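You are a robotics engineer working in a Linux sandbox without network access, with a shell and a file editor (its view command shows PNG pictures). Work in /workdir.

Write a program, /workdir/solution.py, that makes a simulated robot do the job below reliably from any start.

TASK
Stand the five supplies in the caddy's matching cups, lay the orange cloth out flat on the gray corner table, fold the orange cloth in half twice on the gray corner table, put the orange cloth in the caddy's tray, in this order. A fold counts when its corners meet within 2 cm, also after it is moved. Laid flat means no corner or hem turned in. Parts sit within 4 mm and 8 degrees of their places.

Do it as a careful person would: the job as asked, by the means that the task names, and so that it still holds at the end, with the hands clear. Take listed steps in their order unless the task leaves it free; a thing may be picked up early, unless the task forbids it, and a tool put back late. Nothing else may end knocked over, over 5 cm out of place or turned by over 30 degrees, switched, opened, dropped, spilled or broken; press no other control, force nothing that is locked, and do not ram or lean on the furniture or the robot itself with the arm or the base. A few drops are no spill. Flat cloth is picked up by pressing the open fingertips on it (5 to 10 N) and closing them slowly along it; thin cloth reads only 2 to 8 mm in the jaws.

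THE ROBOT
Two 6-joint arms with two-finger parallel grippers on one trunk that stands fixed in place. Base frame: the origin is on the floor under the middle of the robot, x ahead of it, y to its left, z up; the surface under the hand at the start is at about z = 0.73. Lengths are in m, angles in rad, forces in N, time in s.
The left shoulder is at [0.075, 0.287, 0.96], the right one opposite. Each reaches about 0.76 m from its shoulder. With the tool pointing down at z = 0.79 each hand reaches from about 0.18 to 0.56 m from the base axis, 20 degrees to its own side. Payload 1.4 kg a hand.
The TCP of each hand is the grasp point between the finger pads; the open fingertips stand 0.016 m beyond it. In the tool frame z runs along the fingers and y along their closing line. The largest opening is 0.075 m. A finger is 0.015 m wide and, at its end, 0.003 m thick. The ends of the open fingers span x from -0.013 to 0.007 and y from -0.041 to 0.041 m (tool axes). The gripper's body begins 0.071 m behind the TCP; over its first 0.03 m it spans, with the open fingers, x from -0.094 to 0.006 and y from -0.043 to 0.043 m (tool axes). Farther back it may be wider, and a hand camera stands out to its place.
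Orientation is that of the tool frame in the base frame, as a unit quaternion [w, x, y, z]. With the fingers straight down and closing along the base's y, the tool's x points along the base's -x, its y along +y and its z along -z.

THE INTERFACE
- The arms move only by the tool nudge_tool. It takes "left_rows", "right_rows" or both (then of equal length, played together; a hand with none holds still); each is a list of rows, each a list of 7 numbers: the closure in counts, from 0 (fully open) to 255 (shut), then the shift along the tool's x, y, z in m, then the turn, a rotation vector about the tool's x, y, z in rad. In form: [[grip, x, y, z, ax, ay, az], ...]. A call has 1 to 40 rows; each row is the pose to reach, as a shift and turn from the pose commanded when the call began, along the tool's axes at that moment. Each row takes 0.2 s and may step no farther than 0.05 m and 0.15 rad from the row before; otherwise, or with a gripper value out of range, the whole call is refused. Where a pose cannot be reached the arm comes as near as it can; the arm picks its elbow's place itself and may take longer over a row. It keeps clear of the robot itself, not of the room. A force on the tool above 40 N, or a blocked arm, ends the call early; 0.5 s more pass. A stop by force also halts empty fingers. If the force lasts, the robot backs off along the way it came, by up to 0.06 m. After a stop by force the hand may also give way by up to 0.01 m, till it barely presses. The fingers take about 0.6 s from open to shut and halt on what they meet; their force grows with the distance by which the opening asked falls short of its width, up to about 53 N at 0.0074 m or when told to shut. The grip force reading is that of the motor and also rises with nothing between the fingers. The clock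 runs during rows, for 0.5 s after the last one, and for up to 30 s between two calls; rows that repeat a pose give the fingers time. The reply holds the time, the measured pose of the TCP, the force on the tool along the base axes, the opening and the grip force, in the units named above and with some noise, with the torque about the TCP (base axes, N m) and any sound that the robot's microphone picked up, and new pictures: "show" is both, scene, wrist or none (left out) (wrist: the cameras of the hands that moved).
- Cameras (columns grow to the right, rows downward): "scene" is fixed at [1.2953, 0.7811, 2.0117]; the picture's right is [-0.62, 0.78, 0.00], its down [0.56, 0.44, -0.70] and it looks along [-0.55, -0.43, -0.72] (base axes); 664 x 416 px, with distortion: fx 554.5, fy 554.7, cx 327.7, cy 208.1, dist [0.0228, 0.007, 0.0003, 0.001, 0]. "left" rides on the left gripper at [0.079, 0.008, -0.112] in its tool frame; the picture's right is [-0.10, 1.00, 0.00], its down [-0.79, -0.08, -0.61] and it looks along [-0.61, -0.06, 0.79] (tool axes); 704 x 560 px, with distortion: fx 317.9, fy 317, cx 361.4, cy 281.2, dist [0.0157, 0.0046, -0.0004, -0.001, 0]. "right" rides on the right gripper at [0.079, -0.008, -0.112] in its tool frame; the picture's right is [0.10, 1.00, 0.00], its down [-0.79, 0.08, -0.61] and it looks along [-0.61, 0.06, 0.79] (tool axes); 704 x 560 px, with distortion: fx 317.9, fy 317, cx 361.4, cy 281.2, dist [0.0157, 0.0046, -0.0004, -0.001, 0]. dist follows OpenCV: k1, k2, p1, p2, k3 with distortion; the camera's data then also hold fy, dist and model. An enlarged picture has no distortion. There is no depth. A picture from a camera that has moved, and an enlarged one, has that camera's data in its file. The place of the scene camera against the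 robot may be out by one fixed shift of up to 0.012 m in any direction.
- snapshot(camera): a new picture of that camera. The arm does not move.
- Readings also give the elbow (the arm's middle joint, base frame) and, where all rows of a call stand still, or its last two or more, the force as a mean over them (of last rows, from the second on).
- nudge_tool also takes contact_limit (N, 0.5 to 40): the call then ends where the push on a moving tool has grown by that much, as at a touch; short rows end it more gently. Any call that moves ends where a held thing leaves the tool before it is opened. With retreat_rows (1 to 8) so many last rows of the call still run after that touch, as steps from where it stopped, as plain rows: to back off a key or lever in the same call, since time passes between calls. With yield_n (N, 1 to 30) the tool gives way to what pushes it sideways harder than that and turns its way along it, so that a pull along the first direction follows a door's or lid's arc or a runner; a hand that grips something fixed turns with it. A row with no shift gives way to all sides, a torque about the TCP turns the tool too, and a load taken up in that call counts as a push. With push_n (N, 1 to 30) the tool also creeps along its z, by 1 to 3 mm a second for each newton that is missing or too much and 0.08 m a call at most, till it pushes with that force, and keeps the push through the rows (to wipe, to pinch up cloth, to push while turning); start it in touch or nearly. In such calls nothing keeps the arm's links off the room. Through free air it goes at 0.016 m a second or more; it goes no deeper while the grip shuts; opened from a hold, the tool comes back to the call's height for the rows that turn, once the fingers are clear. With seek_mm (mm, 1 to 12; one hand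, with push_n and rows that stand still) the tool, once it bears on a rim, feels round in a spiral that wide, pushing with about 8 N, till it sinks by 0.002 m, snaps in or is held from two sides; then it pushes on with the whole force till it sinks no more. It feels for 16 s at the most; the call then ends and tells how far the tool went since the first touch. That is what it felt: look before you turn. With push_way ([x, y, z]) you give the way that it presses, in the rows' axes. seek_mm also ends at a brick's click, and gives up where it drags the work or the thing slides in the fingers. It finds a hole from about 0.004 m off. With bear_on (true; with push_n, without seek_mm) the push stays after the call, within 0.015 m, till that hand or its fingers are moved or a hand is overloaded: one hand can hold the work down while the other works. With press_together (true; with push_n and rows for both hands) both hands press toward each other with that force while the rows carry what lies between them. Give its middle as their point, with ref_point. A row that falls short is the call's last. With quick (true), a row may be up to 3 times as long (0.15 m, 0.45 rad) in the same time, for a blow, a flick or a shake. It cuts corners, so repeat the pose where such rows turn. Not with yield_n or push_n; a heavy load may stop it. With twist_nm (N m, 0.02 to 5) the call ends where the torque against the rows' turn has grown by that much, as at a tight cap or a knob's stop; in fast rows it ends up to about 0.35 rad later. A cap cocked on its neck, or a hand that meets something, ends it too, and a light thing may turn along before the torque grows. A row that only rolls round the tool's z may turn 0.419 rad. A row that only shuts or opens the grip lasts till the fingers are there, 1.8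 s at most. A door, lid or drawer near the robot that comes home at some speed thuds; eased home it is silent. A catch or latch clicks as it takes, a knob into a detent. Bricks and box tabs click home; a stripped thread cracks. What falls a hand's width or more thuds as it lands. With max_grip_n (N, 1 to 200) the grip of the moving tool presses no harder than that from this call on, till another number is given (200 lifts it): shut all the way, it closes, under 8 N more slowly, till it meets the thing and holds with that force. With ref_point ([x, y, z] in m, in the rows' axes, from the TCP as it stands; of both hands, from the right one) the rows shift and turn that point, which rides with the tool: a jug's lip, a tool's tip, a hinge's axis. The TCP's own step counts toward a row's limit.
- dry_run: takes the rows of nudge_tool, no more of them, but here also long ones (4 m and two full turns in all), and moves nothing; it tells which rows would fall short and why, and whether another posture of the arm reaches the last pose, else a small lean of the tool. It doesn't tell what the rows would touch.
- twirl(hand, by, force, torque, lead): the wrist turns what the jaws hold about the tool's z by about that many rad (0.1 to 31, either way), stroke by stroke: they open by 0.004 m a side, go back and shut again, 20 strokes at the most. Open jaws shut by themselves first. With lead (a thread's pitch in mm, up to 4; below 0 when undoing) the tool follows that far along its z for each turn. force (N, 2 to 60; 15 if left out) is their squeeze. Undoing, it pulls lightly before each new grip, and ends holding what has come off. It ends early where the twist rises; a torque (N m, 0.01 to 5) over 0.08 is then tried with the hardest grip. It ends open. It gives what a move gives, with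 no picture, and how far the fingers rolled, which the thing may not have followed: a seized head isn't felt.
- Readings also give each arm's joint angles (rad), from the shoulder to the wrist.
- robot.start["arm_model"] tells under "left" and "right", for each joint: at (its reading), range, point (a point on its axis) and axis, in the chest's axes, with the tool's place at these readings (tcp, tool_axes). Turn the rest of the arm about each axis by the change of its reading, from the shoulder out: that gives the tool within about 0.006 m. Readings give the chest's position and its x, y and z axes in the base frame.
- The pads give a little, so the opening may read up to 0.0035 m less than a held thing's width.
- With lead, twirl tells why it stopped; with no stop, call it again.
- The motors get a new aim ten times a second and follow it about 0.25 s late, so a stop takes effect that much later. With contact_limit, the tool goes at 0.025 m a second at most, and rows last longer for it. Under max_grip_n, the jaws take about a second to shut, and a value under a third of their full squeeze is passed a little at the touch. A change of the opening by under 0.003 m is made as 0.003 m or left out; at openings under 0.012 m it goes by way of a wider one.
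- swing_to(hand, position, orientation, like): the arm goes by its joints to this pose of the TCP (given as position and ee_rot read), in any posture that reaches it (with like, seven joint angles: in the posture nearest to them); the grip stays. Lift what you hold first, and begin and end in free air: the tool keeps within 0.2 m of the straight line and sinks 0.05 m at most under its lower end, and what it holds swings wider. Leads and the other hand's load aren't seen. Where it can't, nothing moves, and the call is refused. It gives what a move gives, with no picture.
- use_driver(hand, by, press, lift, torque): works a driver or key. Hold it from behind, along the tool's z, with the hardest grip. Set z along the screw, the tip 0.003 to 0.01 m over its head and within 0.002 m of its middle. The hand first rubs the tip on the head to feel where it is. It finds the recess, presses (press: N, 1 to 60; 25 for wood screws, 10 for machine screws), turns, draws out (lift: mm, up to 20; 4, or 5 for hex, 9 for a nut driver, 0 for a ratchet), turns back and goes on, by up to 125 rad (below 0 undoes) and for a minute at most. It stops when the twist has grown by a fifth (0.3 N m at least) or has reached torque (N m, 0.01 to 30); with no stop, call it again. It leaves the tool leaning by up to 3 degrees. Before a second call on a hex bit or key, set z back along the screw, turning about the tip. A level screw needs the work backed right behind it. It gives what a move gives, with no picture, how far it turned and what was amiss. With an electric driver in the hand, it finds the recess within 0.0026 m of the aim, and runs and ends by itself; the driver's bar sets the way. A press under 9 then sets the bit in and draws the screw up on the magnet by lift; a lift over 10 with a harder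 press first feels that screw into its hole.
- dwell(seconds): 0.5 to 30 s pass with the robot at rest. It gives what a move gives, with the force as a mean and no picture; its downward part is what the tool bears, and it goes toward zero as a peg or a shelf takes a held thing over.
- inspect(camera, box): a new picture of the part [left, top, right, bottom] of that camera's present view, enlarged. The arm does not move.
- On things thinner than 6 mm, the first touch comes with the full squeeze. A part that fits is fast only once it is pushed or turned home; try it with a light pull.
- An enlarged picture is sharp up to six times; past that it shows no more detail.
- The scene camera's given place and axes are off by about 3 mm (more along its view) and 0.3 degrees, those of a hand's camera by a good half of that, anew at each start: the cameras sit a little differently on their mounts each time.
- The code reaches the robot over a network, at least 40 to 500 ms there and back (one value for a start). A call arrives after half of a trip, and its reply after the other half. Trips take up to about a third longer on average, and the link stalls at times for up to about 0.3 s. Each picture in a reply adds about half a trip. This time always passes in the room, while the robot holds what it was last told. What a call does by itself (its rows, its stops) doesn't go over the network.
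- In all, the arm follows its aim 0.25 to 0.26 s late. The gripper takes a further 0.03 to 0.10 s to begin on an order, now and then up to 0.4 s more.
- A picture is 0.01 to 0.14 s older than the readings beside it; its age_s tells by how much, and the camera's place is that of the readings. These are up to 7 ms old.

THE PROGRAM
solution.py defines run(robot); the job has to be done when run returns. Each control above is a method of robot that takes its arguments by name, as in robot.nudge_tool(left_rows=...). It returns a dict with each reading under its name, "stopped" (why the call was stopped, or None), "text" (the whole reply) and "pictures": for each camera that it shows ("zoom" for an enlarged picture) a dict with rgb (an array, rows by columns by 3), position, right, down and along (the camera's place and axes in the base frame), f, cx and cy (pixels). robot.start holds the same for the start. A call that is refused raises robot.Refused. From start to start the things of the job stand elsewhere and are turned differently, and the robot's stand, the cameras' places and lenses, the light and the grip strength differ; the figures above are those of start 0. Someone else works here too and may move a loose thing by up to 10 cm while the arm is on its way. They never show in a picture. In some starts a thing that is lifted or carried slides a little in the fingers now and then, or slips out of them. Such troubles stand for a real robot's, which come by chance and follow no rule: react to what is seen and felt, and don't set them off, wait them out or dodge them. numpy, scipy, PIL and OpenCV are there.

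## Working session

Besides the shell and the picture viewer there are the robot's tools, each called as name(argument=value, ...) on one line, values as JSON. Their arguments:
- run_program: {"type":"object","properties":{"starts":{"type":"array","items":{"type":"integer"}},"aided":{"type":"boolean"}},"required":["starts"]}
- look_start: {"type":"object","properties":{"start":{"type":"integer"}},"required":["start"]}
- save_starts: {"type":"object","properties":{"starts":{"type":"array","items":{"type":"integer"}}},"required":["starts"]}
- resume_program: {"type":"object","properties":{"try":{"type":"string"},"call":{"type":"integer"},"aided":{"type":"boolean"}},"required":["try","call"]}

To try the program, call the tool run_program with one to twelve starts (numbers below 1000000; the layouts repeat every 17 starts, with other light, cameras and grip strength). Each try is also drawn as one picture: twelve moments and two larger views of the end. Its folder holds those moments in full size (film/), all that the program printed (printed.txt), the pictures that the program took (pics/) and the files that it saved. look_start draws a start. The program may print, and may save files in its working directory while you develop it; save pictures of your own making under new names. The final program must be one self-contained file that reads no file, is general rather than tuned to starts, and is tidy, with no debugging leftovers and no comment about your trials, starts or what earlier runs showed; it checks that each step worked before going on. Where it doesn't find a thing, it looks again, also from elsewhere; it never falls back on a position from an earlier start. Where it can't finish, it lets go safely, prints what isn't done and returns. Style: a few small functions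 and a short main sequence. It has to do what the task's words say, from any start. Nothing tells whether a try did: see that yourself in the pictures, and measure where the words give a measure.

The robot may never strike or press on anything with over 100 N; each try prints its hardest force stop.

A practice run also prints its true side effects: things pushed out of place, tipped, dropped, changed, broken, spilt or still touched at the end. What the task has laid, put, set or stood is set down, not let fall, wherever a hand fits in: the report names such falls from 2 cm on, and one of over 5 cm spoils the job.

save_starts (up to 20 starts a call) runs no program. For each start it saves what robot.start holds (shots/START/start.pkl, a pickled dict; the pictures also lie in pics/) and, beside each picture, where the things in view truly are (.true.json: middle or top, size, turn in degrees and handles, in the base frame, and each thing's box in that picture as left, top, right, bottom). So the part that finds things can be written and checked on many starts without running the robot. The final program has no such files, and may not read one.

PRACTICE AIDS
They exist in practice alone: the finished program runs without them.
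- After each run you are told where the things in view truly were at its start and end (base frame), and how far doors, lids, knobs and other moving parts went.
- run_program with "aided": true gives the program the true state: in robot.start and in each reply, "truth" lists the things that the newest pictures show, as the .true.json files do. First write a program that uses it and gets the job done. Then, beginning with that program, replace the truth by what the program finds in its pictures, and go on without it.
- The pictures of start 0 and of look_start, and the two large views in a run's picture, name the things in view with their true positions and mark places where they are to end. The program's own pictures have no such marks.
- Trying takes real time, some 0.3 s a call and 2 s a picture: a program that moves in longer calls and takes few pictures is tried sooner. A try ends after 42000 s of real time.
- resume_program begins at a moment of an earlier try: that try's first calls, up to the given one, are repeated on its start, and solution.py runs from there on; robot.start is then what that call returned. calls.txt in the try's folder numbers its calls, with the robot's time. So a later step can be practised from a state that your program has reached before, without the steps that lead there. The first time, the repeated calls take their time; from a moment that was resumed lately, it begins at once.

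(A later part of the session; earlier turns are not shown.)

```bash
cd /workdir
for r in 025 026 030 031; do for s in runs/${r}_start*; do echo "== $s $(head -1 $s/log.txt | cut -c1-80)"; grep -E " (strip|turned|held2|fold2|aheld|tray|moved|again|fold1) " $s/log.txt | grep -v sides | cut -c1-140; done; done | head -230
```

```text
== runs/025_start0 45 Y t18 op 0.04
118 fold1 [[-4,1],[-15,6]] top 17
170 strip [[3,6],[5,14]] top 15
219 fold2 =51 [[24,13,1],[19,-2,1],[-22,-5,17],[-21,-6,11]] top 35
270 turned =52 [[23,13,1],[18,-1,1],[-23,-5,20],[-19,-6,13]] top 36
321 tray =129 [[-54,-22,5],[55,47,5],[-1,-9,31],[1,-14,26]] top 42
== runs/025_start108 46 S t26 op 0.04
117 fold1 [[0,-3],[-182,129]] top 48
== runs/025_start126 56 P t26 op 0.036
145 fold1 [[-3,-1],[-8,2]] top 12
208 strip [[0,4],[1,8]] top 13
280 fold2 =24 [[-7,5,2],[-7,-3,1],[14,1,12],[0,-2,12]] top 32
== runs/025_start144 45 N t18 op 0.04
114 fold1 [[-6,7],[-7,7]] top 13
166 strip [[6,6],[6,7]] top 13
224 fold2 =27 [[-4,8,1],[-6,-4,1],[-5,-1,26],[14,-4,7]] top 43
278 turned =36 [[-8,9,1],[-10,-3,1],[1,-4,34],[17,-2,8]] top 34
326 tray =42 [[-1,-11,41],[19,-2,5],[-15,18,19],[-2,-5,21]] top 72
== runs/025_start162 50 Y t18 op 0.036
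136 fold1 [[-2,1],[-17,3]] top 17
174 strip [[1,3],[3,18]] top 16
225 fold2 =146 [[60,46,1],[56,30,1],[-59,-36,18],[-57,-40,17]] top 32
== runs/025_start18 50 Yr t18 op 0.036
133 fold1 [[-25,12],[-2,14]] top 30
189 strip [[-12,-22],[-13,-4]] top 30
241 fold2 =187 [[-56,75,10],[-67,64,1],[52,-78,1],[71,-60,1]] top 43
305 turned =186 [[-76,53,11],[-84,41,1],[73,-59,1],[86,-35,1]] top 41
352 tray =190 [[88,42,19],[64,41,20],[-71,-34,6],[-80,-48,6]] top 53
== runs/025_start180 49 S t18 op 0.04
125 fold1 [[-7,5],[-8,9]] top 16
163 strip [[8,8],[9,7]] top 16
218 fold2 =33 [[0,8,2],[-8,0,1],[6,-6,28],[2,-1,33]] top 42
== runs/025_start198 46 P t18 op 0.036
116 fold1 [[-9,4],[-22,4]] top 16
169 strip [[3,9],[4,21]] top 15
217 fold2 =37 [[1,0,1],[2,-21,1],[3,16,9],[-5,4,14]] top 33
270 turned =37 [[0,-1,1],[-7,-20,1],[9,13,8],[-3,7,13]] top 31
311 tray =194 [[-23,-25,8],[98,99,6],[-38,-40,12],[-36,-36,15]] top 41
== runs/025_start36 43 S t18 op 0.04
116 fold1 [[-3,15],[-34,19]] top 18
167 strip [[15,2],[35,13]] top 15
220 fold2 =49 [[9,7,1],[-27,-4,1],[16,-5,20],[1,1,42]] top 42
272 turned =51 [[7,7,1],[-28,-4,1],[13,-2,22],[9,-1,37]] top 41
320 tray =56 [[2,21,5],[17,22,13],[-7,-16,5],[-12,-26,5]] top 45
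== runs/025_start54 46 P t18 op 0.036
124 fold1 [[-3,2],[-20,3]] top 21
178 strip [[1,3],[3,19]] top 24
233 fold2 =26 [[6,7,1],[6,-11,1],[-2,4,20],[-11,1,18]] top 27
286 turned =28 [[6,3,1],[0,-12,1],[2,3,16],[-10,7,20]] top 23
334 tray =113 [[-19,-14,10],[74,39,5],[-29,-8,8],[-24,-18,14]] top 56
== runs/025_start72 56 Y t26 op 0.04
140 fold1 [[-5,15],[-1,14]] top 15
204 strip [[16,5],[16,-1]] top 15
272 fold2 =68 [[21,-23,1],[10,-20,1],[-4,19,23],[-28,25,1]] top 55
== runs/025_start90 48 Yr t26 op 0.036
122 fold1 [[-4,6],[-15,7]] top 18
180 strip [[-6,-3],[-6,-14]] top 18
231 fold2 =160 [[7,-3,5],[-75,78,20],[31,-39,3],[38,-35,1]] top 41
291 turned =162 [[-13,-7,6],[-77,73,19],[42,-34,3],[47,-31,1]] top 32
334 tray =155 [[36,9,16],[64,-72,29],[-54,29,16],[-46,33,15]] top 50
== runs/026_start0 48 inset 19 roll 0.65 [13,25] | depth 16 short 8 [13,35] | deep 21
125 fold1 [[-2,3],[-7,7]] top 13
232 left A-B [-58,-23,14] B moved [27,3]
232 fold2 =100 [[30,15,1],[28,7,1],[3,6,21],[-60,-29,9]] top 35
350 tray =156 [[-67,-35,10],[32,50,5],[-46,-31,18],[81,16,9]] top 51
== runs/026_start108 47 inset 19 roll 0.65 [20,0] | depth 21 short 8 [13,35] | deep 21
120 fold1 [[-2,-10],[-37,54]] top 22
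227 left A-B [-40,-21,28] B moved [15,-6]
227 fold2 =84 [[42,37,1],[-1,-16,3],[-20,-12,31],[-20,-10,30]] top 44
348 tray =146 [[-81,-26,5],[-7,-50,5],[47,17,5],[39,58,5]] top 55
== runs/026_start126 56 inset 24 roll 0.65 [20,0] | depth 21 short 0 [20,25] | deep 21
141 fold1 [[-6,4],[-6,6]] top 15
277 left A-B [-35,-2,30] B moved [34,-8]
277 fold2 =51 [[19,5,2],[16,-3,1],[-21,-2,34],[-13,-1,29]] top 34
426 tray =143 [[13,42,7],[37,66,5],[-18,-52,18],[-34,-57,14]] top 56
== runs/026_start144 47 inset 19 roll 0.35 [16,25] | depth 16 short 4 [16,22] | deep 21
117 fold1 [[-2,3],[-9,4]] top 14
228 left A-B [-21,-4,17] B moved [34,-15]
228 fold2 =32 [[5,12,1],[17,-7,1],[-10,1,18],[-11,-4,18]] top 49
351 tray =147 [[-64,-21,8],[46,53,5],[-60,-35,16],[79,3,35]] top 64
== runs/026_start162 51 inset 24 roll 0.35 [16,25] | depth 16 short 8 [13,35] | deep 27
138 fold1 [[-1,0],[-38,7]] top 17
265 left A-B [-24,-20,31] B moved [36,8]
265 fold2 =64 [[20,22,1],[5,-1,1],[-3,-6,27],[-21,-14,36]] top 40
403 tray =50 [[-17,-3,6],[14,11,7],[-11,-3,49],[13,-3,27]] top 54
== runs/026_start18 50 inset 24 roll 0.65 [13,25] | depth 16 short 0 [20,25] | deep 21
127 fold1 [[-6,3],[-8,8]] top 15
241 left A-B [-78,-34,29] B moved [21,1]
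241 fold2 =120 [[40,24,1],[39,11,1],[-19,2,21],[-58,-36,38]] top 44
370 tray =141 [[-32,-54,5],[-19,-58,6],[33,34,28],[19,78,13]] top 49
== runs/026_start180 50 inset 19 roll 0.35 [16,25] | depth 21 short 0 [20,25] | deep 27
127 fold1 [[-2,3],[-36,7]] top 18
251 left A-B [5,10,20] B moved [29,-5]
251 fold2 =36 [[6,8,1],[-11,-17,1],[12,6,18],[-7,4,24]] top 29
381 tray =43 [[9,-2,5],[22,10,9],[-14,-3,5],[-18,-5,17]] top 53
== runs/026_start198 48 inset 24 roll 0.35 [16,25] | depth 21 short 4 [16,22] | deep 27
121 fold1 [[-2,1],[-12,5]] top 13
245 left A-B [-46,16,29] B moved [24,-9]
245 fold2 =75 [[24,-2,1],[23,-14,1],[-3,20,24],[-43,-3,36]] top 46
362 tray =140 [[-16,-14,5],[56,66,5],[-23,-48,25],[-17,-5,5]] top 64
== runs/026_start36 44 inset 19 roll 0.65 [13,25] | depth 21 short 4 [16,22] | deep 21
123 fold1 [[-4,6],[-5,8]] top 15
249 left A-B [6,12,32] B moved [12,-6]
249 fold2 =38 [[-2,-1,3],[-4,-11,1],[2,13,30],[3,-1,38]] top 52
367 tray =119 [[30,37,5],[38,49,5],[-36,-39,5],[-33,-47,8]] top 50
== runs/026_start54 47 inset 24 roll 0.65 [13,25] | depth 21 short 8 [13,35] | deep 27
123 fold1 [[-3,5],[-7,8]] top 17
251 left A-B [-10,-2,17] B moved [15,-7]
251 fold2 =26 [[4,7,1],[6,-6,1],[-1,4,16],[-9,-6,20]] top 42
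368 tray =62 [[-18,13,5],[-15,27,5],[12,-19,5],[20,-22,20]] top 49
== runs/026_start72 56 inset 19 roll 0.65 [20,0] | depth 16 short 0 [20,25] | deep 27
146 fold1 [[-5,5],[-10,6]] top 15
278 left A-B [-18,4,27] B moved [27,-12]
278 fold2 =38 [[10,4,1],[9,-8,1],[-14,2,31],[-5,1,25]] top 36
423 tray =142 [[-15,-16,5],[56,83,5],[-28,-32,11],[-13,-36,21]] top 52
== runs/026_start90 49 inset 24 roll 0.65 [20,0] | depth 16 short 4 [16,22] | deep 27
120 fold1 [[-6,3],[-8,8]] top 15
260 left A-B [-33,1,19] B moved [38,-25]
260 fold2 =46 [[11,11,1],[22,-12,1],[-13,11,19],[-20,-11,20]] top 40
389 tray =57 [[-12,5,8],[24,22,5],[-16,-11,29],[4,-17,20]] top 47
== runs/030_start0 45 depth 11 short 0 [13,35] | slope 35 deep 24 grip 200 press 2 steep 70
116 fold1 [[-13,5],[-8,7]] top 30
217 fold2 =217 [[26,60,1],[16,50,1],[19,30,23],[-62,-140,12]] top 34
272  scoop r 44 h -3 tip [23,9,-2] 1 moved [3,0] w 2.9 [32,3,2] 
290  scoop l 35 h 0 tip [22,0,2] -2 moved [6,1] w 2.1 [31,9,18] 
300 aheld =213 [[53,38,1],[15,21,1],[35,46,21],[-102,-104,39]] top 45
365  scoop r 44 h -3 tip [21,7,-3] 3 moved [2,0] w 2.3 [34,-1,2] 
389  scoop l 40 h -1 tip [22,-1,0] 2 moved [3,0] w 3.4 [29,6,11] 
414 tray =227 [[61,32,14],[31,25,5],[42,30,37],[-132,-89,19]] top 39
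== runs/030_start108 46 depth 11 short 0 [13,35] | slope 42 deep 24 grip 15 press 2 steep 45
120 fold1 [[-2,-3],[-29,-1]] top 17
212 fold2 =36 [[1,7,1],[8,-17,1],[5,6,12],[-15,5,18]] top 26
267  scoop r 42 h 1 tip [19,9,1] 2 moved [-1,1] w 4.4 [34,-5,6] 
285  scoop l 42 h -1 tip [25,3,8] 1 moved [7,-4] w 11.6 [32,2,9] 
295 aheld =45 [[10,3,1],[7,-23,1],[-1,9,9],[-16,12,18]] top 33
360  scoop r 42 h 1 tip [20,8,1] 5 moved [-1,0] w 3.7 [35,-4,7] 
379  scoop l 42 h -1 tip [-7,-1,0] 0 moved [-2,1] w 2.0 [0,-1,14] 
405 tray =35 [[4,3,30],[-6,-20,26],[3,2,32],[-3,16,24]] top 34
== runs/030_start126 54 depth 14 short 0 [18,25] | slope 42 deep 24 grip 15 press 2 steep 45
141 fold1 [[-9,6],[-6,8]] top 16
244 fold2 =32 [[1,-2,2],[-5,-10,1],[9,8,19],[-4,3,31]] top 34
315  scoop r 42 h -1 tip [23,7,-1] 4 moved [3,0] w 4.3 [34,0,8] 
340  scoop l 42 h 2 tip [25,2,11] 1 moved [8,-1] w 4.6 [36,3,17] 
353 aheld =37 [[-22,2,1],[4,-25,1],[14,11,2],[5,11,10]] top 37
439  scoop r 42 h 0 tip [24,6,0] 2 moved [0,0] w 1.2 [37,-2,8] 
464  scoop l 42 h 3 tip [5,-1,4] -3 moved [1,0] w 3.5 [11,0,18] 
== runs/030_start144 45 depth 11 short -4 [22,20] | slope 35 deep 30 grip 200 press 2 steep 45
116 fold1 [[-5,4],[-8,8]] top 16
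204 fold2 =30 [[-2,-2,2],[-9,-12,1],[10,8,15],[0,7,17]] top 24
258  scoop r 35 h 3 tip [29,8,3] 2 moved [-1,1] w 3.0 [42,4,18] 
281  scoop l 35 h 5 tip [32,0,11] 2 moved [11,0] w 4.2 [40,6,18] 
291 aheld =27 [[7,-5,1],[-13,-9,1],[9,3,14],[-3,11,18]] top 29
342  scoop r 35 h 3 tip [28,6,3] 4 moved [0,0] w 3.8 [41,-3,14] 
361  scoop l 35 h 5 tip [30,0,12] -1 moved [6,-4] w 4.2 [38,3,20] 
386 tray =27 [[6,-5,6],[-5,-13,5],[4,6,18],[-4,11,19]] top 22
== runs/030_start162 51 depth 14 short 0 [13,35] | slope 35 deep 30 grip 200 press 0 steep 45
== runs/030_start18 48 depth 14 short 0 [18,25] | slope 35 deep 24 grip 200 press 2 steep 70
132 fold1 [[16,3],[-8,3]] top 27
231 fold2 =21 [[1,9,2],[-6,3,1],[4,-4,18],[2,-6,18]] top 34
292  scoop r 40 h -2 tip [24,5,-2] 3 moved [0,0] w 3.5 [33,-2,4] 
312  scoop l 44 h -3 tip [8,-5,-3] 15 moved [7,-2] w 3.5 [23,5,9] 
324 aheld =18 [[5,7,1],[-3,-5,1],[2,1,15],[-4,-3,14]] top 43
400  scoop r 40 h -2 tip [23,7,-2] 1 moved [0,0] w 3.5 [33,4,4] 
420  scoop l 44 h -3 tip [22,3,0] 3 moved [5,-2] w 4.1 [29,10,9] 
448 tray =32 [[6,3,12],[-5,-18,5],[2,2,16],[-4,13,15]] top 42
== runs/030_start180 49 depth 11 short 0 [18,25] | slope 35 deep 30 grip 15 press 0 steep 45
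132 fold1 [[-8,6],[-8,8]] top 14
226 fold2 =25 [[-1,9,2],[-3,-2,1],[2,0,22],[3,-7,22]] top 34
291  scoop r 35 h 3 tip [-13,6,6] -1 moved [0,2] w 0.0 [1,4,27] 
314  scoop l 40 h 1 tip [-9,-5,3] 0 moved [1,2] w 0.0 [6,2,23] 
327 aheld =14 [[2,6,2],[-4,-4,1],[4,0,11],[-1,-2,13]] top 26
383  scoop r 35 h 3 tip [-7,11,6] 3 moved [1,-1] w 2.4 [6,5,27] 
407  scoop l 40 h 0 tip [-12,-5,2] 0 moved [1,0] w 0.0 [0,-1,21] 
435 tray =43 [[-11,3,24],[-15,-19,14],[17,6,23],[10,10,34]] top 57
== runs/030_start198 46 depth 14 short -4 [22,20] | slope 35 deep 30 grip 15 press 0 steep 45
122 fold1 [[-2,4],[-7,10]] top 16
209 fold2 =29 [[-1,-5,2],[-6,-14,1],[11,8,11],[-3,10,14]] top 22
266  scoop r 35 h 1 tip [2,12,3] 0 moved [0,-1] w 3.2 [15,4,21] 
286  scoop l 40 h 2 tip [15,-2,2] 9 moved [17,-15] w 3.2 [19,9,10] 
297 aheld =52 [[-2,4,1],[-24,-19,1],[24,0,5],[2,15,6]] top 33
347  scoop r 35 h 1 tip [0,13,3] 0 moved [0,0] w 2.8 [15,4,27] 
368  scoop l 40 h 2 tip [-2,-4,4] 0 moved [0,0] w 2.4 [8,1,19] 
393 tray =56 [[-3,4,7],[-26,-11,10],[27,-6,29],[3,12,29]] top 48
== runs/030_start36 41 depth 11 short -4 [22,20] | slope 35 deep 24 grip 15 press 2 steep 70
119 fold1 [[-4,5],[-5,8]] top 14
221 fold2 =35 [[-5,-1,1],[-12,-7,1],[8,5,25],[10,4,26]] top 31
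276  scoop r 40 h -1 tip [20,8,0] 5 moved [0,0] w 0.8 [30,1,2] 
296  scoop l 40 h 2 tip [0,-3,3] 14 moved [1,0] w 4.2 [9,7,16] 
306 aheld =111 [[-51,8,1],[-55,2,2],[56,-7,6],[49,-4,7]] top 34
377  scoop r 40 h -1 tip [20,8,0] 4 moved [7,2] w 0.5 [30,-1,4] 
397  scoop l 35 h 3 tip [22,-1,14] 2 moved [8,2] w 3.9 [31,5,17] 
423 tray =62 [[-9,11,12],[-30,1,5],[20,-8,40],[19,-5,43]] top 43
== runs/030_start54 45 depth 14 short 0 [13,35] | slope 35 deep 24 grip 15 press 0 steep 70
126 fold1 [[-2,6],[-5,9]] top 14
240 fold2 =25 [[9,4,2],[1,-3,1],[-6,3,22],[-3,-4,17]] top 32
295  scoop r 35 h 5 tip [-9,5,8] 0 moved [2,-2] w 0.9 [6,2,28] 
316  scoop l 40 h -2 tip [-13,-6,1] 1 moved [2,-1] w 0.0 [2,1,22] 
327 aheld =24 [[10,1,2],[0,-5,1],[-5,5,21],[-5,-1,18]] top 32
375  scoop r 35 h 6 tip [-10,2,8] 1 moved [1,-1] w 0.0 [5,3,32] 
396  scoop l 40 h -2 tip [-13,-5,0] 0 moved [1,0] w 0.0 [1,2,21] 
421 tray =24 [[10,1,2],[1,-5,1],[-5,5,21],[-5,-2,18]] top 32
== runs/030_start72 55 depth 11 short 0 [18,25] | slope 42 deep 24 grip 200 press 0 steep 70
142 fold1 [[-1,-2],[-42,22]] top 21
247 fold2 =49 [[-1,21,1],[-1,-28,1],[7,8,18],[-6,-2,21]] top 48
314  scoop r 42 h 3 tip [-9,9,5] 0 moved [0,0] w 2.3 [7,2,23] 
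338  scoop l 42 h -1 tip [-9,-4,1] 0 moved [0,-1] w 2.1 [5,0,22] 
352 aheld =64 [[12,18,1],[-18,-38,1],[10,8,16],[-4,12,13]] top 27
410  scoop r 42 h 3 tip [0,14,5] 0 moved [-1,-1] w 2.9 [16,2,23] 
435  scoop l 42 h 0 tip [-13,-3,1] -1 moved [0,0] w 0.0 [2,0,21] 
464 tray =70 [[-3,20,24],[-1,-49,12],[6,12,43],[-3,16,25]] top 54
== runs/030_start90 47 depth 14 short -4 [22,20] | slope 42 deep 24 grip 200 press 0 steep 70
119 fold1 [[-15,6],[-7,7]] top 28
225 fold2 =39 [[6,1,2],[6,-11,1],[7,6,13],[-19,4,27]] top 27
283  scoop r 42 h 3 tip [-9,10,6] 1 moved [1,0] w 1.7 [6,2,22] 
304  scoop l 42 h 2 tip [-8,-4,4] 0 moved [1,0] w 0.0 [7,1,26] 
315 aheld =43 [[5,-4,1],[3,-19,1],[16,8,8],[-24,14,1]] top 71
386  scoop r 42 h 3 tip [-12,4,6] 0 moved [1,-1] w 2.0 [2,1,22] 
408  scoop l 42 h 2 tip [0,-1,1] 16 moved [2,-1] w 2.5 [15,3,24] 
434 tray =70 [[5,-6,5],[-1,-40,5],[12,16,16],[-17,30,5]] top 46
== runs/031_start0 46 lay 40 [24,25,300] | H [[110,125]] lag 0 [18,20] | teeth [8,16] pin True
117 fold1 [[0,4],[4,5]] top 16
220 fold2 =212/212 [[76,36,1],[79,36,3],[-113,-56,1],[-42,-16,39]] top 40
== runs/031_start108 46 lay 40 [24,25,300] | H [[130,135]] lag 25 [22,0] | teeth [8,16] pin True
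114 fold1 [[-12,27],[-7,13]] top 21
197 fold2 =47/33 [[-5,-15,1],[7,7,1],[-18,3,42],[16,5,8]] top 42
260  scoop ['r'] [37] [[4,1]] [[7,6]] [[30,17]] [[34,18]] moved [-1,3] w [3.1] 
284  scoop ['l'] [37] [[2,-1]] [[12,15]] [[24,4]] [[32,22]] moved [1,-1] w [3.7] 
294 aheld =69/68 [[-12,-29,1],[4,-15,2],[-26,39,12],[34,5,1]] top 39
== runs/031_start126 56 lay 40 [14,30,500] | H [[100,110],[125,135]] lag 25 [22,0] | teeth [8,11,11] 
141 fold1 [[0,0],[1,1]] top 15
```

```bash
cd /workdir; cat dev/base19.py dev/base21.py dev/base22.py
```

```text
def show_cloth(rig,cloth,name): log(name,'sides',mm(cloth.sides),'mid',mm(cloth.middle[:2]),'yaw %.0f'%np.degrees(cloth.yaw))
_mv=Hold.move
def _m(self,stops,**k):
    st=_mv(self,stops,**k)
    if st: log('MOVE',st[:70])
    return st
Hold.move=_m
def place_cloth(rig,cloth,goal,yaw,within,name):
    for _ in range(2):
        if norm((cloth.middle-goal)[:2])<within and abs(cloth.yaw-yaw)<.17: break
        slide(rig,cloth,goal,yaw); cloth=see_cloth(rig,goal)
    return cloth
def corners(rig,name,c,rad=.15):
    t=tr(zoom(rig,c,rad,name),'orange cloth'); DBG['C']=np.array(t['own_corners']) if t else DBG['C']; DBG['top']=t and mm(t['top_z']-TABLE); return DBG['C']
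def pairs(rig,name,c):
    C=corners(rig,name,c,.17); log(name,[mm((C[i]-C[j])[:2]) for i,j in((1,2),(0,3))],'top',DBG['top']); return C
def show(rig,name,c,R=np.eye(3)):
    C=corners(rig,name,c,.11); m=C.mean(0); m[2]=TABLE; log(name,'=%d'%(1e3*max(norm(a-b) for a in C for b in C)),[mm((C[i]-m)@R) for i in(0,3,1,2)],'top',DBG['top']); return C
D=np.radians; YY=np.array([0,1.,0])
class Grip(Hold):
    stretch=0
    def carrying(s,middle,heading,height):
        half=(s.span/2+s.stretch)*way(heading); return s.poses((middle-half,middle+half),heading,height,1.2)
    def pinch(s,opening,force,turns=((0,1),)):
        rig=s.rig; above=lambda h,I=(0,1):{s.arms[i]:tip_at(s.spots[i],s.axes[i],h) for i in I}; go=lambda hs,I,**k:rig.move({s.arms[i]:[above(h)[s.arms[i]] for h in hs] for i in I},**k)
        for I in turns:
            arms=[s.arms[i] for i in I]
            for i in I: s.arms[i].opening=opening[i]
            go((.035,.016),I,step=.02); rig.settle(above(.012,I),.0025,4)
            if len(I)==1: rig.look(arms[0])
            note=[go((0,),I,step=.004) or '']
            for _ in range(4):
                rig.press(arms,force); note.append([round(a.push) for a in arms])
                if not _: note.append([mm(fingertip(s.arms[i].pose)-level(s.spots[i],TABLE)) for i in I])
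                r=rig.set_fingers(arms,0,1,max_grip_n=25); note.append(m1([a.width for a in arms]))
                if not r['stopped']: rig.press(arms,-force); break
                note.append('STOP')
                for a in arms: a.opening=max(a.width-.004,0)
            rig.set_fingers(arms,0,2,max_grip_n=200); log(' pinch',*note,m1([a.width for a in arms]))
        s.spots=[fingertip(a.pose) for a in s.arms]; s.span=norm((s.spots[0]-s.spots[-1])[:2]); s.room=Room(rig,.025); go((.03,),(0,1),step=.012)
    def pitched(s,middle,height,angles,heading=np.pi/2):
        half=(s.span/2+s.stretch)*way(heading); s.got=[]; out=[]
        for arm,point,axes,angle in zip(s.arms,(middle-half,middle+half),s.axes,angles):
            for less in np.arange(1,-.01,-.05):
                pose=tip_at(point,arm.leaned(tip_at(point,turn(less*angle*YY)@axes,height))[1],height); x,_,z=pose[0]+pose[1]@CAMERA
                if arm.reaches(pose,.08) and s.room.gap(pose)>.004 and (x>.205 or z>.89): break
            else: log('no pose',arm.side,mm(point),mm(height)); raise Failed('pitched')
            out.append(pose); s.got.append(round(np.degrees(turn_of(pose[1]@axes.T)[1])))
        return out
    def lay(s,end,heading,onward,run_up,floor,length,roll=0):
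        rig=s.rig; middle,start,hang=np.mean(s.spots,0),end-(length+run_up)*onward,length+.033+8*floor
        at=(lambda p,H,h,t:s.pitched(p,h,[t*roll]*2,H)) if roll else (lambda p,H,h,t:s.carrying(p,H,h))
        stops=[s.carrying(middle,s.heading,h) for h in(hang/2,hang)]+[s.carrying(middle+t*(start-middle),s.heading+t*(heading-s.heading),hang) for t in(.25,.5,.75,1,1)]
        down=[at(end-t*length*onward,heading,floor+.012+t*(length-.024),r) for t,r in((1,0),(.57,.2),(.14,.8),(0,1))]
        s.move(stops,step=.025); s.onward=onward
        s.move(down,step=.015); rig.settle(dict(zip(s.arms,at(end,heading,floor+(.009 if roll else .005),1))),.004,1); s.ends=[fingertip(a.pose) for a in s.arms]
    def let_go(s,opening,slip):
        rig=s.rig; now=[a.pose for a in s.arms]; rig.set_fingers(s.arms,opening,3)
        if slip: s.move([[a.leaned((p+slip*s.onward+.002*UP,ax)) for a,(p,ax) in zip(s.arms,now)]],step=.005)
        rig.set_fingers(s.arms,.028,2); s.move([[a.leaned((a.pose[0]-.03*a.pose[1][:,2]+up*UP,a.pose[1])) for a in s.arms] for up in(.003,.06)],step=.015); park(rig,*s.arms)
def drape(rig,cloth,inset,end,roll,slip):
    C=cloth.corners; ahead=unit(C[1]-C[0]+C[2]-C[3]); v=np.cross(UP,ahead); a=(C[0]+C[1])/2; b=(C[2]+C[3])/2
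    h=Grip(rig,(rig.right,rig.left),[a+.012*v,b-inset*v],heading_of(v)); h.stretch=-.0005; h.approach()
    for i,arm in enumerate(h.arms):
        view=rig.look(arm); pair,out=((C[3],C[2]),v) if i else((C[0],C[1]),-v); e=[corner_in(view,c,unit(out+k*ahead)) for c,k in zip(pair,(-1,1))]
        if e[0] is not None and e[1] is not None: h.spots[i]=(e[0]+e[1])/2-(.012,inset)[i]*out
        h.spots[i]=h.spots[i]-.001*ahead
    T0=corners(rig,'flat',cloth.middle,.2); h.pinch((.04,.04),8); [rig.look(a) for a in h.arms]; T=corners(rig,'drawn',cloth.middle,.2); log(' drawn',mm((T-T0)[[1,2,0,3]]@ahead))
    h.lay(end,np.pi/2,way(0),.04,0,.147,roll); log(' rolled',h.got); h.let_go(*slip); pairs(rig,'fold1',end-[.07,0,0]); return h
def turned(rig,cloth,goal,spin):
    slide(rig,cloth,goal,spin); return see_cloth(rig,goal)
def to_strip(rig,x,inset,roll,slip):
    for s in rig.supplies: s.done=True
    cloth=see_cloth(rig,[.5,.33]); y0=np.clip(caddy_left(rig)+.085,.09,.155)
    cloth=place_cloth(rig,cloth,np.array([.41,y0+.14,TABLE]),0,.035,'slid'); park(rig,rig.left)
    drape(rig,cloth,inset,np.array([.41,y0+.135,TABLE]),roll,slip)
    cloth=see_cloth(rig,[.35,y0+.135]); show_cloth(rig,cloth,'one'); goal=np.array([x,y0+.077,TABLE]); cloth=turned(rig,cloth,goal,-np.pi/2)
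    if cloth.sides[0]<.2: raise Failed('not turned')
    cloth=place_cloth(rig,cloth,goal,0,.025,'slid'); park(rig,rig.left); return cloth,y0
def from_above(rig,arm,point,heading):
    visit(rig,arm,(look_at(point,heading,tilt,.27,.25) for tilt in(.05,.2,.35,.5,.65))); return rig.look(arm)
def mv(rig,paths,**k):
    st=rig.move(paths,**k)
    if st: log('MOVE',st[:90])
def ends(rig,cloth,depth,loop):
    C=cloth.corners; ex=unit(C[1]-C[0]+C[2]-C[3]); ey=np.cross(UP,ex); T=corners(rig,'before',C[3],.1); rig.left.opening=0
    e=corner_in(from_above(rig,rig.left,C[3],heading_of(ex)-D(45)),C[3],-unit(ex-ey)); note=[e is not None and mm((e-C[3])[:2])]; e=C[3] if e is None else e
    note+=[[mm((t-e)[:2]) for t in T[[0,3,1,2]] if norm(t-e)<.08],'width',mm((e-C[0])@ey)]; f=C[0]+ey*np.clip((e-C[0])@ey-.152,-.004,.012)
    rig.move({rig.left:[rig.left.leaned(tip_at(e+[0,.07,0],hand_axes(heading_of(ex)-D(55),.7),.16))]})
    h=Grip(rig,(rig.right,rig.left),[f+loop*(ex+ey),e+depth*(ex-ey)],heading_of(ey)); h.styles=[(D(55)-np.pi/2,.75),(-D(45)-np.pi/2,.75)]; h.stretch=-.0015; h.approach()
    log(' seen',*note); h.pinch((.056,.055),8); h.depth=depth; return h
def flip(rig,h,short,release):
    A,B=[1,2],[0,3]; C=corners(rig,'up',h.spots[1],.12); f=fingertip(rig.left.pose); log('up',[mm(C[i]-f) for i in A],'span',mm(h.span)); [rig.look(a) for a in h.arms]
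    mid=np.mean(h.spots,0); at=lambda m,z,t:h.pitched(m,z,(t*D(60),t*D(65))); X=lambda x:np.array([x,mid[1],TABLE]); h.onward=way(0)
    h.move([at(X(mid[0]),.08,.2),at(X(.28),.13,.3),at(X(.255),.15,.45),at(X(.255),.15,.45),at(X(.30),.135,.6)],step=.02)
    C=corners(rig,'apex',X(.4),.15); b=C[B].mean(0); [rig.look(a) for a in h.arms]; end=level(b,TABLE)-[h.depth+short,h.depth+h.span/2+h.stretch,0]
    h.move([at(end-[.095,0,0],.105,.85),at(end-[.045,0,0],.06,1),at(end-[.012,0,0],.025,1)],step=.015); rig.settle(dict(zip(h.arms,at(end,.016,1))),.003,3); h.move([at(end,.012,1)],step=.005)
    C=corners(rig,'down',b,.1); log('down',h.got,'B',mm(b[:2]),'A',[mm(C[i]-b) for i in A],'B',[mm((C[i]-b)[:2]) for i in B])
    h.let_go(*release); return end-[.05,0,0]
def near_edge(cloth):
    ahead=way(cloth.yaw); aside=np.cross(UP,ahead); u,v=(cloth.points-cloth.middle)@ahead,(cloth.points-cloth.middle)@aside; bins=np.arange(-.05,.051,.01)
    slope,offset=np.polyfit(bins,[u[abs(v-b)<.003].min() for b in bins],1); near=u-offset-slope*v<.025
    return [cloth.middle+(offset+slope*e)*ahead+e*aside for e in(v[near].min(),v[near].max())]
def sense(arm): return -np.sign(arm.shoulder[1])
def jaw_axes(arm,yaw,slope,swing=.61):
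    s=sense(arm); return turn(yaw*UP)@turn([0,slope,0])@turn(s*swing*UP)@np.array([[0,0,1],[-s,0,0],[0,-s,0]])
def jaw_tip(arm,opening): return np.array([.005,sense(arm)*(opening/2+.003),FINGERTIP])
def tip_of(arm): return arm.pose[0]+arm.pose[1]@jaw_tip(arm,arm.width)
def jaw_at(room,arm,point,height,yaw,slope,opening):
    for swing,more in itertools.product((.61,.52,.7,.43),[0]+sorted(np.arange(.55,1.65,.07)-slope,key=abs)):
        axes=jaw_axes(arm,yaw,slope+more,swing); pose=level(point,TABLE+height)-axes@jaw_tip(arm,opening),axes; x,_,z=(pose[0]+np.array([CAMERA,[0,0,-.15]])@axes.T).T
        if ((x>.205)|(z>.9)).all() and room.gap(raised(pose,.003))>0 and arm.reaches(pose,.05): DBG['g'+arm.side[0]]=round(np.degrees(slope+more)); return pose
    log('no jaw pose',arm.side,mm(point[:2]),mm(height),round(np.degrees(yaw))); raise Failed('jaw')
class Clamp:
    OPEN=.05
    def __init__(s,rig,cloth,slope,depth,inset,grip,press,tag):
        s.rig,s.slope,s.depth,s.grip,s.press,s.tag=rig,slope,depth,grip,press,tag; R,L=s.arms=rig.right,rig.left; r,l=near_edge(cloth); aside=unit(l-r); s.yaw=heading_of(aside)-np.pi/2; s.ahead=way(s.yaw); s.room=Room(rig,s.OPEN)
        log(' nose',mm(r[:2]),mm(l[:2]),'len',mm(((cloth.points-r)@s.ahead).max())); s.C0=corners(rig,tag+'0',cloth.middle,.12)
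        pin=stance(s.room,L,l-.04*aside+.075*s.ahead,s.yaw-np.pi/2,.6,.006); L.opening=.03
        mv(rig,{L:L.route(raised(pin,.03),TABLE+.14)},step=.045); rig.settle({L:raised(pin,.008)},.004,2); mv(rig,{L:[pin]},step=.004); rig.press([L],4)
        s.scoop(R,r+inset*aside,True); rig.press([L],-4); mv(rig,{L:[raised(L.pose,.025),raised(L.pose,.06)]},step=.02)
        s.scoop(L,l-inset*aside,False); s.room=Room(rig,.02); tips=[tip_of(a) for a in s.arms]; s.mid=np.mean(tips,0); s.span=norm((tips[1]-tips[0])[:2]); s.yaw=heading_of(tips[1]-tips[0])-np.pi/2; s.twist=heading_of(s.ahead)-s.yaw
    def scoop(s,arm,nose,first):
        rig=s.rig; at=lambda d,h,w=s.OPEN:jaw_at(s.room,arm,nose+d*s.ahead,h,s.yaw,s.slope,w); arm.opening=s.OPEN; other=rig.left if first else rig.right
        mv(rig,{arm:arm.route(at(-.03,.04),TABLE+.16) if first else [at(-.03,.06),at(-.03,.04)]},step=.04); rig.settle({arm:at(-.02,.007)},.003,3); rig.look(arm); mv(rig,{arm:[at(-.018,0)]},step=.004)
        if s.press: opts=dict(push_n=s.press,push_way=(-UP@arm.pose[1]).tolist()); rig.play({arm:[arm.reading]*3},**opts)
        else: opts={}; rig.press([arm],2.5)
        h=tip_of(arm)[2]-TABLE; mv(rig,{arm:[at(s.depth,h)]},step=.005,**opts); t=tip_of(arm); f=round(arm.push); rig.look(arm); first and rig.look(other); C=corners(rig,s.tag+'in',nose,.07)
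        if not s.press: rig.press([arm],-2.5)
        d=(t-nose)@s.ahead; rig.play({arm:arm.readings_for([at(d+k*.0006,h+.002*k,w) for k,w in enumerate((.05,.042,.034,.026,.018),1)])},.018); r=rig.set_fingers([arm],0,1,max_grip_n=s.grip); rig.set_fingers([arm],0,2)
        rig.look(arm); corners(rig,s.tag+'shut',nose,.07); log(' scoop',arm.side[0],DBG['g'+arm.side[0]],'h',mm(h),'tip',mm(t-level(nose,TABLE)),f,'moved',mm((C-s.C0).mean(0)[:2]),'w',m1(arm.width),mm(tip_of(arm)-level(nose,TABLE)),r['stopped'] and 'STOP' or '')
    def poses(s,mid,height,yaw,slope,opening=.004):
        return [jaw_at(s.room,a,mid-sense(a)*(s.span/2-.0005)*way(yaw+np.pi/2),height,yaw+s.twist,slope,opening) for a in s.arms]
    def move(s,stops,**k): mv(s.rig,dict(zip(s.arms,map(list,zip(*stops)))),**k)
    def lay(s,nose,yaw,floor,run_up,steep,last):
        rig=s.rig; ahead=way(yaw); length=.151-s.depth; end=nose+s.depth*ahead; start=end+(length+run_up)*ahead; hang=length+.03+8*floor
        s.move([s.poses(s.mid+.03*s.ahead,hang/2,s.yaw,(s.slope+steep)/2),s.poses(s.mid+.06*s.ahead,hang,s.yaw,steep)]+[s.poses(s.mid+.06*s.ahead+t*(start-s.mid-.06*s.ahead),hang,s.yaw+t*(yaw-s.yaw),steep) for t in(.25,.5,.75,1,1)],step=.02)
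        C=corners(rig,s.tag+'hang',level(start,TABLE+.08),.14); log(' hang',DBG['gr'],DBG['gl'],m1([a.width for a in s.arms]),[mm((c-tip_of(rig.left))@turn(yaw*UP)) for c in C[[0,3,1,2]]]); [rig.look(a) for a in s.arms]
        s.move([s.poses(end+t*length*ahead,floor+.012+t*(length-.024),yaw,last+t*(steep-last)) for t in(1,.57,.14,0)],step=.015); rig.settle(dict(zip(s.arms,s.poses(end,floor+.006,yaw,last))),.004,1)
        show(rig,s.tag+'held',nose+.075*ahead,turn(yaw*UP)); s.out=-ahead; log(' laid',DBG['gr'],DBG['gl'])
    def let_go(s,rise):
        rig=s.rig; now=[(tip_of(a),a.pose[1]) for a in s.arms]; at=lambda d,w:[(p+d*(s.out+rise*UP)-ax@jaw_tip(a,w),ax) for a,(p,ax) in zip(s.arms,now)]
        rig.play({a:a.readings_for([at(0,w)[i] for w in(.014,.024,.034)]) for i,a in enumerate(s.arms)},.034); s.move([at(.03,.034)],step=.005)
        s.move([[a.leaned((a.pose[0]+.008*s.out+up*UP,a.pose[1])) for a in s.arms] for up in(.02,.13)],step=.03); s.move([[a.leaned((level(a.pose[0],.93)+[.03,-.05*sense(a),0],hand_axes(sense(a)*.9,.4))) for a in s.arms]],step=.04); park(rig,*s.arms)
def scoop_spot(rig,y,slope):
    room=Room(rig,.05)
    for dy,x in sorted(itertools.product(np.arange(0,.17,.02),(.505,.48,.53,.455)),key=lambda o:o[0]+.5*abs(o[1]-.505)):
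        goal=np.array([x,y+dy,TABLE])
        with contextlib.suppress(Failed):
            if all(norm(jaw_at(room,a,goal+turn(.1*UP)@[u,-sense(a)*v,0],0,.1+w,slope,.05)[1]-jaw_axes(a,.1+w,slope)).max()<.08 for a in rig.arms for u in(-.11,-.04) for v in(.04,.07) for w in(0,)): log('spot',mm(goal[:2]),mm(dy)); return goal
    log('no spot'); return np.array([.505,y,TABLE])
def flat_axes(yaw,slope,swing,s): return turn(yaw*UP)@turn([0,slope,0])@turn(s*swing*UP)@np.array([[0,0,1],[-s,0,0],[0,-s,0]])
def flat_tip(s,opening): return np.array([.005,s*(opening/2+.003),FINGERTIP])
def flat_at(room,arm,point,height,yaw,slope,swing,opening=.002):
    for ds,more in sorted(itertools.product((0,.1,-.1,.2,-.2,.3),np.arange(-.91,.92,.07)),key=lambda o:3*abs(o[0])+abs(o[1])):
        if not .5<slope+more<1.65: continue
        axes=flat_axes(yaw,slope+more,swing+ds,1); pose=level(point,TABLE+height)-axes@flat_tip(1,opening),axes; x,_,z=(pose[0]+np.array([CAMERA,[0,0,-.15]])@axes.T).T
        if ((x>.205)|(z>.9)).all() and room.gap(raised(pose,.003))>0 and arm.reaches(pose,.05): DBG['g'+arm.side[0]]=round(np.degrees(slope+more)),round(np.degrees(swing+ds)); return pose
    log('no flat pose',arm.side,mm(point[:2]),mm(height)); raise Failed('flat')
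def drape(rig,cloth,inset,end,slope,release):
    C=cloth.corners; ahead=unit(C[1]-C[0]+C[2]-C[3]); v=np.cross(UP,ahead); a=(C[0]+C[1])/2; b=(C[2]+C[3])/2
    h=Grip(rig,(rig.right,rig.left),[a+.012*v,b-inset*v],heading_of(v)); h.stretch=-.0005; h.approach()
    for i,arm in enumerate(h.arms):
        view=rig.look(arm); pair,out=((C[3],C[2]),v) if i else((C[0],C[1]),-v); e=[corner_in(view,c,unit(out+k*ahead)) for c,k in zip(pair,(-1,1))]
        if e[0] is not None and e[1] is not None: h.spots[i]=(e[0]+e[1])/2-(.012,inset)[i]*out
        h.spots[i]=h.spots[i]-.001*ahead
    h.pinch((.04,.04),8); [rig.look(a) for a in h.arms]
    mid=np.mean(h.spots,0); yaw=heading_of(h.spots[1]-h.spots[0])-np.pi/2; X=way(0); length=.143; hang=.178; start=end+(length+.035)*X
    swings=[np.arcsin(ax[:,2]@way(yaw+np.pi/2)) for ax in h.axes]
    at=lambda m,z,w,sl:[flat_at(h.room,a,m+k*(h.span/2-.0005)*way(w+np.pi/2),z,w,sl,sw) for a,k,sw in zip(h.arms,(-1,1),swings)]
    h.move([at(mid,.09,yaw,D(85)),at(mid,hang,yaw,D(75))]+[at(mid+t*(start-mid),hang,(1-t)*yaw,D(75-20*t)) for t in(.33,.67,1,1)],step=.025)
    T=corners(rig,'hang',level(start,TABLE+.08),.2); log(' hang',DBG['gr'],DBG['gl'],[mm(T[i]-T[j]) for i,j in((1,2),(0,3))])
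    h.move([at(end+t*length*X,.01+t*(length-.024),0,slope+t*(D(55)-slope)) for t in(1,.57,.14,0)],step=.015); rig.settle(dict(zip(h.arms,at(end,.004,0,slope))),.004,1)
    T=corners(rig,'held',end+.07*X,.2); log(' held',DBG['gr'],DBG['gl'],[mm((T[i]-T[j])[:2]) for i,j in((1,2),(0,3))]); h.ends=[fingertip(a.pose)+.145*X for a in h.arms]
    w,back,rise=release; now=[(a.pose[0]+a.pose[1]@flat_tip(1,a.width),a.pose[1]) for a in h.arms]; out=lambda d,w:[(p+d*(rise*UP-X)-ax@flat_tip(1,w),ax) for p,ax in now]
    rig.play({a:a.readings_for([out(0,w*k/3)[i] for k in(1,2,3)]) for i,a in enumerate(h.arms)},w); h.move([[a.leaned(p) for a,p in zip(h.arms,out(back,w))]],step=.005)
    h.move([[a.leaned((a.pose[0]+up*UP,turn(t*YY)@a.pose[1])) for a in h.arms] for up,t in((.02,0),(.11,.3))],step=.03); park(rig,*h.arms); pairs(rig,'fold1',end+.07*X); return h
def to_strip(rig,x,slope,release):
    for s in rig.supplies: s.done=True
    cloth=see_cloth(rig,[.5,.33]); y0=np.clip(caddy_left(rig)+.085,.09,.155)
    cloth=place_cloth(rig,cloth,np.array([.41,y0+.14,TABLE]),0,.035,'slid'); park(rig,rig.left)
    drape(rig,cloth,.021,np.array([.375,y0+.14,TABLE]),slope,release)
    cloth=see_cloth(rig,[.44,y0+.14]); show_cloth(rig,cloth,'one'); goal=np.array([x,y0+.077,TABLE])
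    for _ in range(3):
        lengthwise=cloth.sides[0]>cloth.sides[1]
        if lengthwise and norm((cloth.middle-goal)[:2])<.025 and abs(cloth.yaw)<.12: break
        cloth=turned(rig,cloth,goal,0 if lengthwise else np.pi/2); show_cloth(rig,cloth,'turned')
    if cloth.sides[0]<.2: raise Failed('not turned')
    park(rig,rig.left); return cloth,y0
def extreme(view,near,direction,reach=.12):
    grid=level(near,0)+plane(TABLE+.003,.0015,(-reach,-reach),(reach,reach)); points=grid[cv2.morphologyEx(np.uint8(orange_at(view,grid)),cv2.MORPH_OPEN,np.ones((3,3)))>0]
    return points[np.argsort(points@direction)[-3:]].mean(0)
def lying(rig,h,near,tag):
    views=[rig.look(a) for a in h.arms]; F,B=[extreme(v,near,way(k*.8)) for v,k in zip(views,(-1,1))]; yaw=heading_of(B-F)-np.pi/2
    f,b=[extreme(v,near,way(yaw+k*2.2)) for v,k in zip(views,(-1,1))]; T=corners(rig,tag,near,.15)
    log(' '+tag,'loop',mm(norm(F-f)),'hem',mm(norm(B-b)),'end',mm(norm(B-F)),'yaw %.0f %.0f'%(np.degrees(yaw),np.degrees(heading_of(B+F-b-f))),'B',mm(B[:2]),[mm((T[i]-B)[:2]) for i in np.argsort(T[:,2])[:2]],'hands',[mm(fingertip(a.pose)-level(p,TABLE)) for a,p in zip(h.arms,(f,b))])
    return F,B
def flip(rig,h,heights,lag,short,release):
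    mid=np.mean(h.spots,0); half=h.span/2+h.stretch
    def at(x,z,t,y=mid[1],yaw=0,lag=0):
        out=[]
        for i,k in enumerate((-1,1)):
            dz=abs(z[1]-z[0])/2; p=np.array([x,y,TABLE])+k*np.sqrt(half**2-dz**2)*way(yaw+np.pi/2-lag/(2*half)); arm=h.arms[i]; base=turn(yaw*UP)@turn(t*D((60,65)[i])*YY)
            for less in np.arange(1,-.01,-.05):
                pose=tip_at(p,arm.leaned(tip_at(p,turn(less*yaw*UP)@turn(less*t*D((60,65)[i])*YY)@h.axes[i],z[i]))[1],z[i]); cx,_,cz=pose[0]+pose[1]@CAMERA
                if arm.reaches(pose,.08) and h.room.gap(pose)>.004 and (cx>.2 or cz>.885): break
            else: log('no pose',arm.side,mm(p),mm(z[i])); raise Failed('pitched')
            out.append(pose); DBG['g'+arm.side[0]]=round(np.degrees(turn_of(pose[1]@h.axes[i].T)[1]))
        return out
    H=np.array(heights[0]); h.move([at(mid[0],(.07,.07),.2),at(.29,H-.012,.35,lag=lag/2),at(.255,H,.5,lag=lag),at(.255,H,.5,lag=lag),at(.305,H,.65)],step=.02)
    near=np.array([.37,mid[1],TABLE]); F,B=lying(rig,h,near,'apex')
    for H in heights[1:]: h.move([at(.31,H,.65)],step=.01); F,B=lying(rig,h,near,'apex')
    yaw=heading_of(B-F)-np.pi/2; ex=way(yaw); end=level(B,TABLE)-(h.depth+short)*ex-(h.depth+half)*np.cross(UP,ex); h.onward=ex
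    to=lambda d,z,t:at((end-d*ex)[0],(z,z),t,(end-d*ex)[1],yaw)
    h.move([to(.08,.1,.85),to(.04,.065,1),to(.012,.028,1)],step=.015); rig.settle(dict(zip(h.arms,to(0,.016,1))),.003,3); h.move([to(0,.012,1)],step=.005)
    [rig.look(a) for a in h.arms]; C=corners(rig,'down',B,.1); log('down',DBG['gr'],DBG['gl'],[mm((C[i]-level(B,TABLE))@turn(yaw*UP)) for i in ORDER])
    h.let_go(*release); return end-.05*ex
ORDER=(1,2,0,3)
def show(rig,name,c,R=np.eye(3)):
    C=corners(rig,name,c,.125); m=C.mean(0); m[2]=TABLE; log(name,'=%d/%d'%tuple(1e3*max(norm((a-b)[:n]) for a in C for b in C) for n in(3,2)),[mm((C[i]-m)@R) for i in ORDER],'top',DBG['top']); return C
class Clamp(Clamp):
    def __init__(s,rig,cloth,slope,teeth,pinned,tag):
        s.rig,s.slope,s.teeth,s.tag,s.depth=rig,slope,teeth,tag,.024; R,L=s.arms=rig.right,rig.left; r,l=near_edge(cloth); aside=unit(l-r); s.yaw=heading_of(aside)-np.pi/2; s.ahead=way(s.yaw); s.room=Room(rig,s.OPEN); inset=.022
        s.C0=corners(rig,tag+'0',cloth.middle,.12)
        if pinned:
            pin=stance(s.room,L,l-.04*aside+.085*s.ahead,s.yaw-np.pi/2,.6,.006); L.opening=.03
            mv(rig,{L:L.route(raised(pin,.03),TABLE+.14)},step=.045); rig.settle({L:raised(pin,.008)},.004,2); mv(rig,{L:[pin]},step=.004); rig.press([L],3)
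            s.scoop({R:r+inset*aside},True); rig.press([L],-3); mv(rig,{L:[raised(L.pose,.025),raised(L.pose,.06)]},step=.02); s.scoop({L:l-inset*aside},False)
        else: s.scoop({R:r+inset*aside,L:l-inset*aside},True)
        s.room=Room(rig,.02); tips=[tip_of(a) for a in s.arms]; s.mid=np.mean(tips,0); s.span=norm((tips[1]-tips[0])[:2]); s.yaw=heading_of(tips[1]-tips[0])-np.pi/2; s.twist=heading_of(s.ahead)-s.yaw
    def scoop(s,noses,first):
        rig=s.rig; arms=list(noses); at=lambda a,d,h,w=s.OPEN:jaw_at(s.room,a,noses[a]+d*s.ahead,h,s.yaw,s.slope,w); go=lambda f,**k:mv(rig,{a:f(a) for a in arms},**k)
        rel=lambda a:(tip_of(a)-level(noses[a],TABLE))@turn(s.yaw*UP); note=[]; mark=lambda:note.append([mm(rel(a)[[0,2]]) for a in arms])
        for a in arms:
            a.opening=s.OPEN; mv(rig,{a:a.route(at(a,-.03,.04),TABLE+.16) if first else [at(a,-.03,.06),at(a,-.03,.04)]},step=.04)
        rig.settle({a:at(a,-.02,.007) for a in arms},.003,3); [rig.look(a) for a in arms]; go(lambda a:[at(a,-.016,0)],step=.004); h={}; bite,*lifts=s.teeth
        for a in arms:
            opts=dict(push_n=2,push_way=(-UP@a.pose[1]).tolist()); rig.play({a:[a.reading]*3},**opts); h[a]=rel(a)[2]; mv(rig,{a:[at(a,bite,h[a])]},step=.005,**opts)
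        mark(); [rig.look(a) for a in arms]; d=bite
        for lift in lifts:
            go(lambda a:[at(a,d,h[a]+lift)],step=.005); rig.settle({a:at(a,d,h[a]+lift) for a in arms},.003,1); mark(); [rig.look(a) for a in arms]
            d+=(lift-.002)/np.tan(s.slope); go(lambda a:[at(a,d,h[a]+.002)],step=.007); mark()
        [rig.look(a) for a in arms]; C=corners(rig,s.tag+'in',np.mean(list(noses.values()),0)+.03*s.ahead,.1)
        rig.play({a:a.readings_for([at(a,d,h[a]+.002+.004*k,w) for k,w in enumerate((.05,.045,.037,.028,.018),1)]) for a in arms},.018); r=rig.set_fingers(arms,0,1,max_grip_n=25); rig.set_fingers(arms,0,2,max_grip_n=200)
        mark(); [rig.look(a) for a in arms]; log(' scoop',[a.side[0] for a in arms],[DBG['g'+a.side[0]] for a in arms],*note,'moved',mm((C-s.C0).mean(0)[:2]),'w',m1([a.width for a in arms]),r['stopped'] and 'STOP' or '')
```

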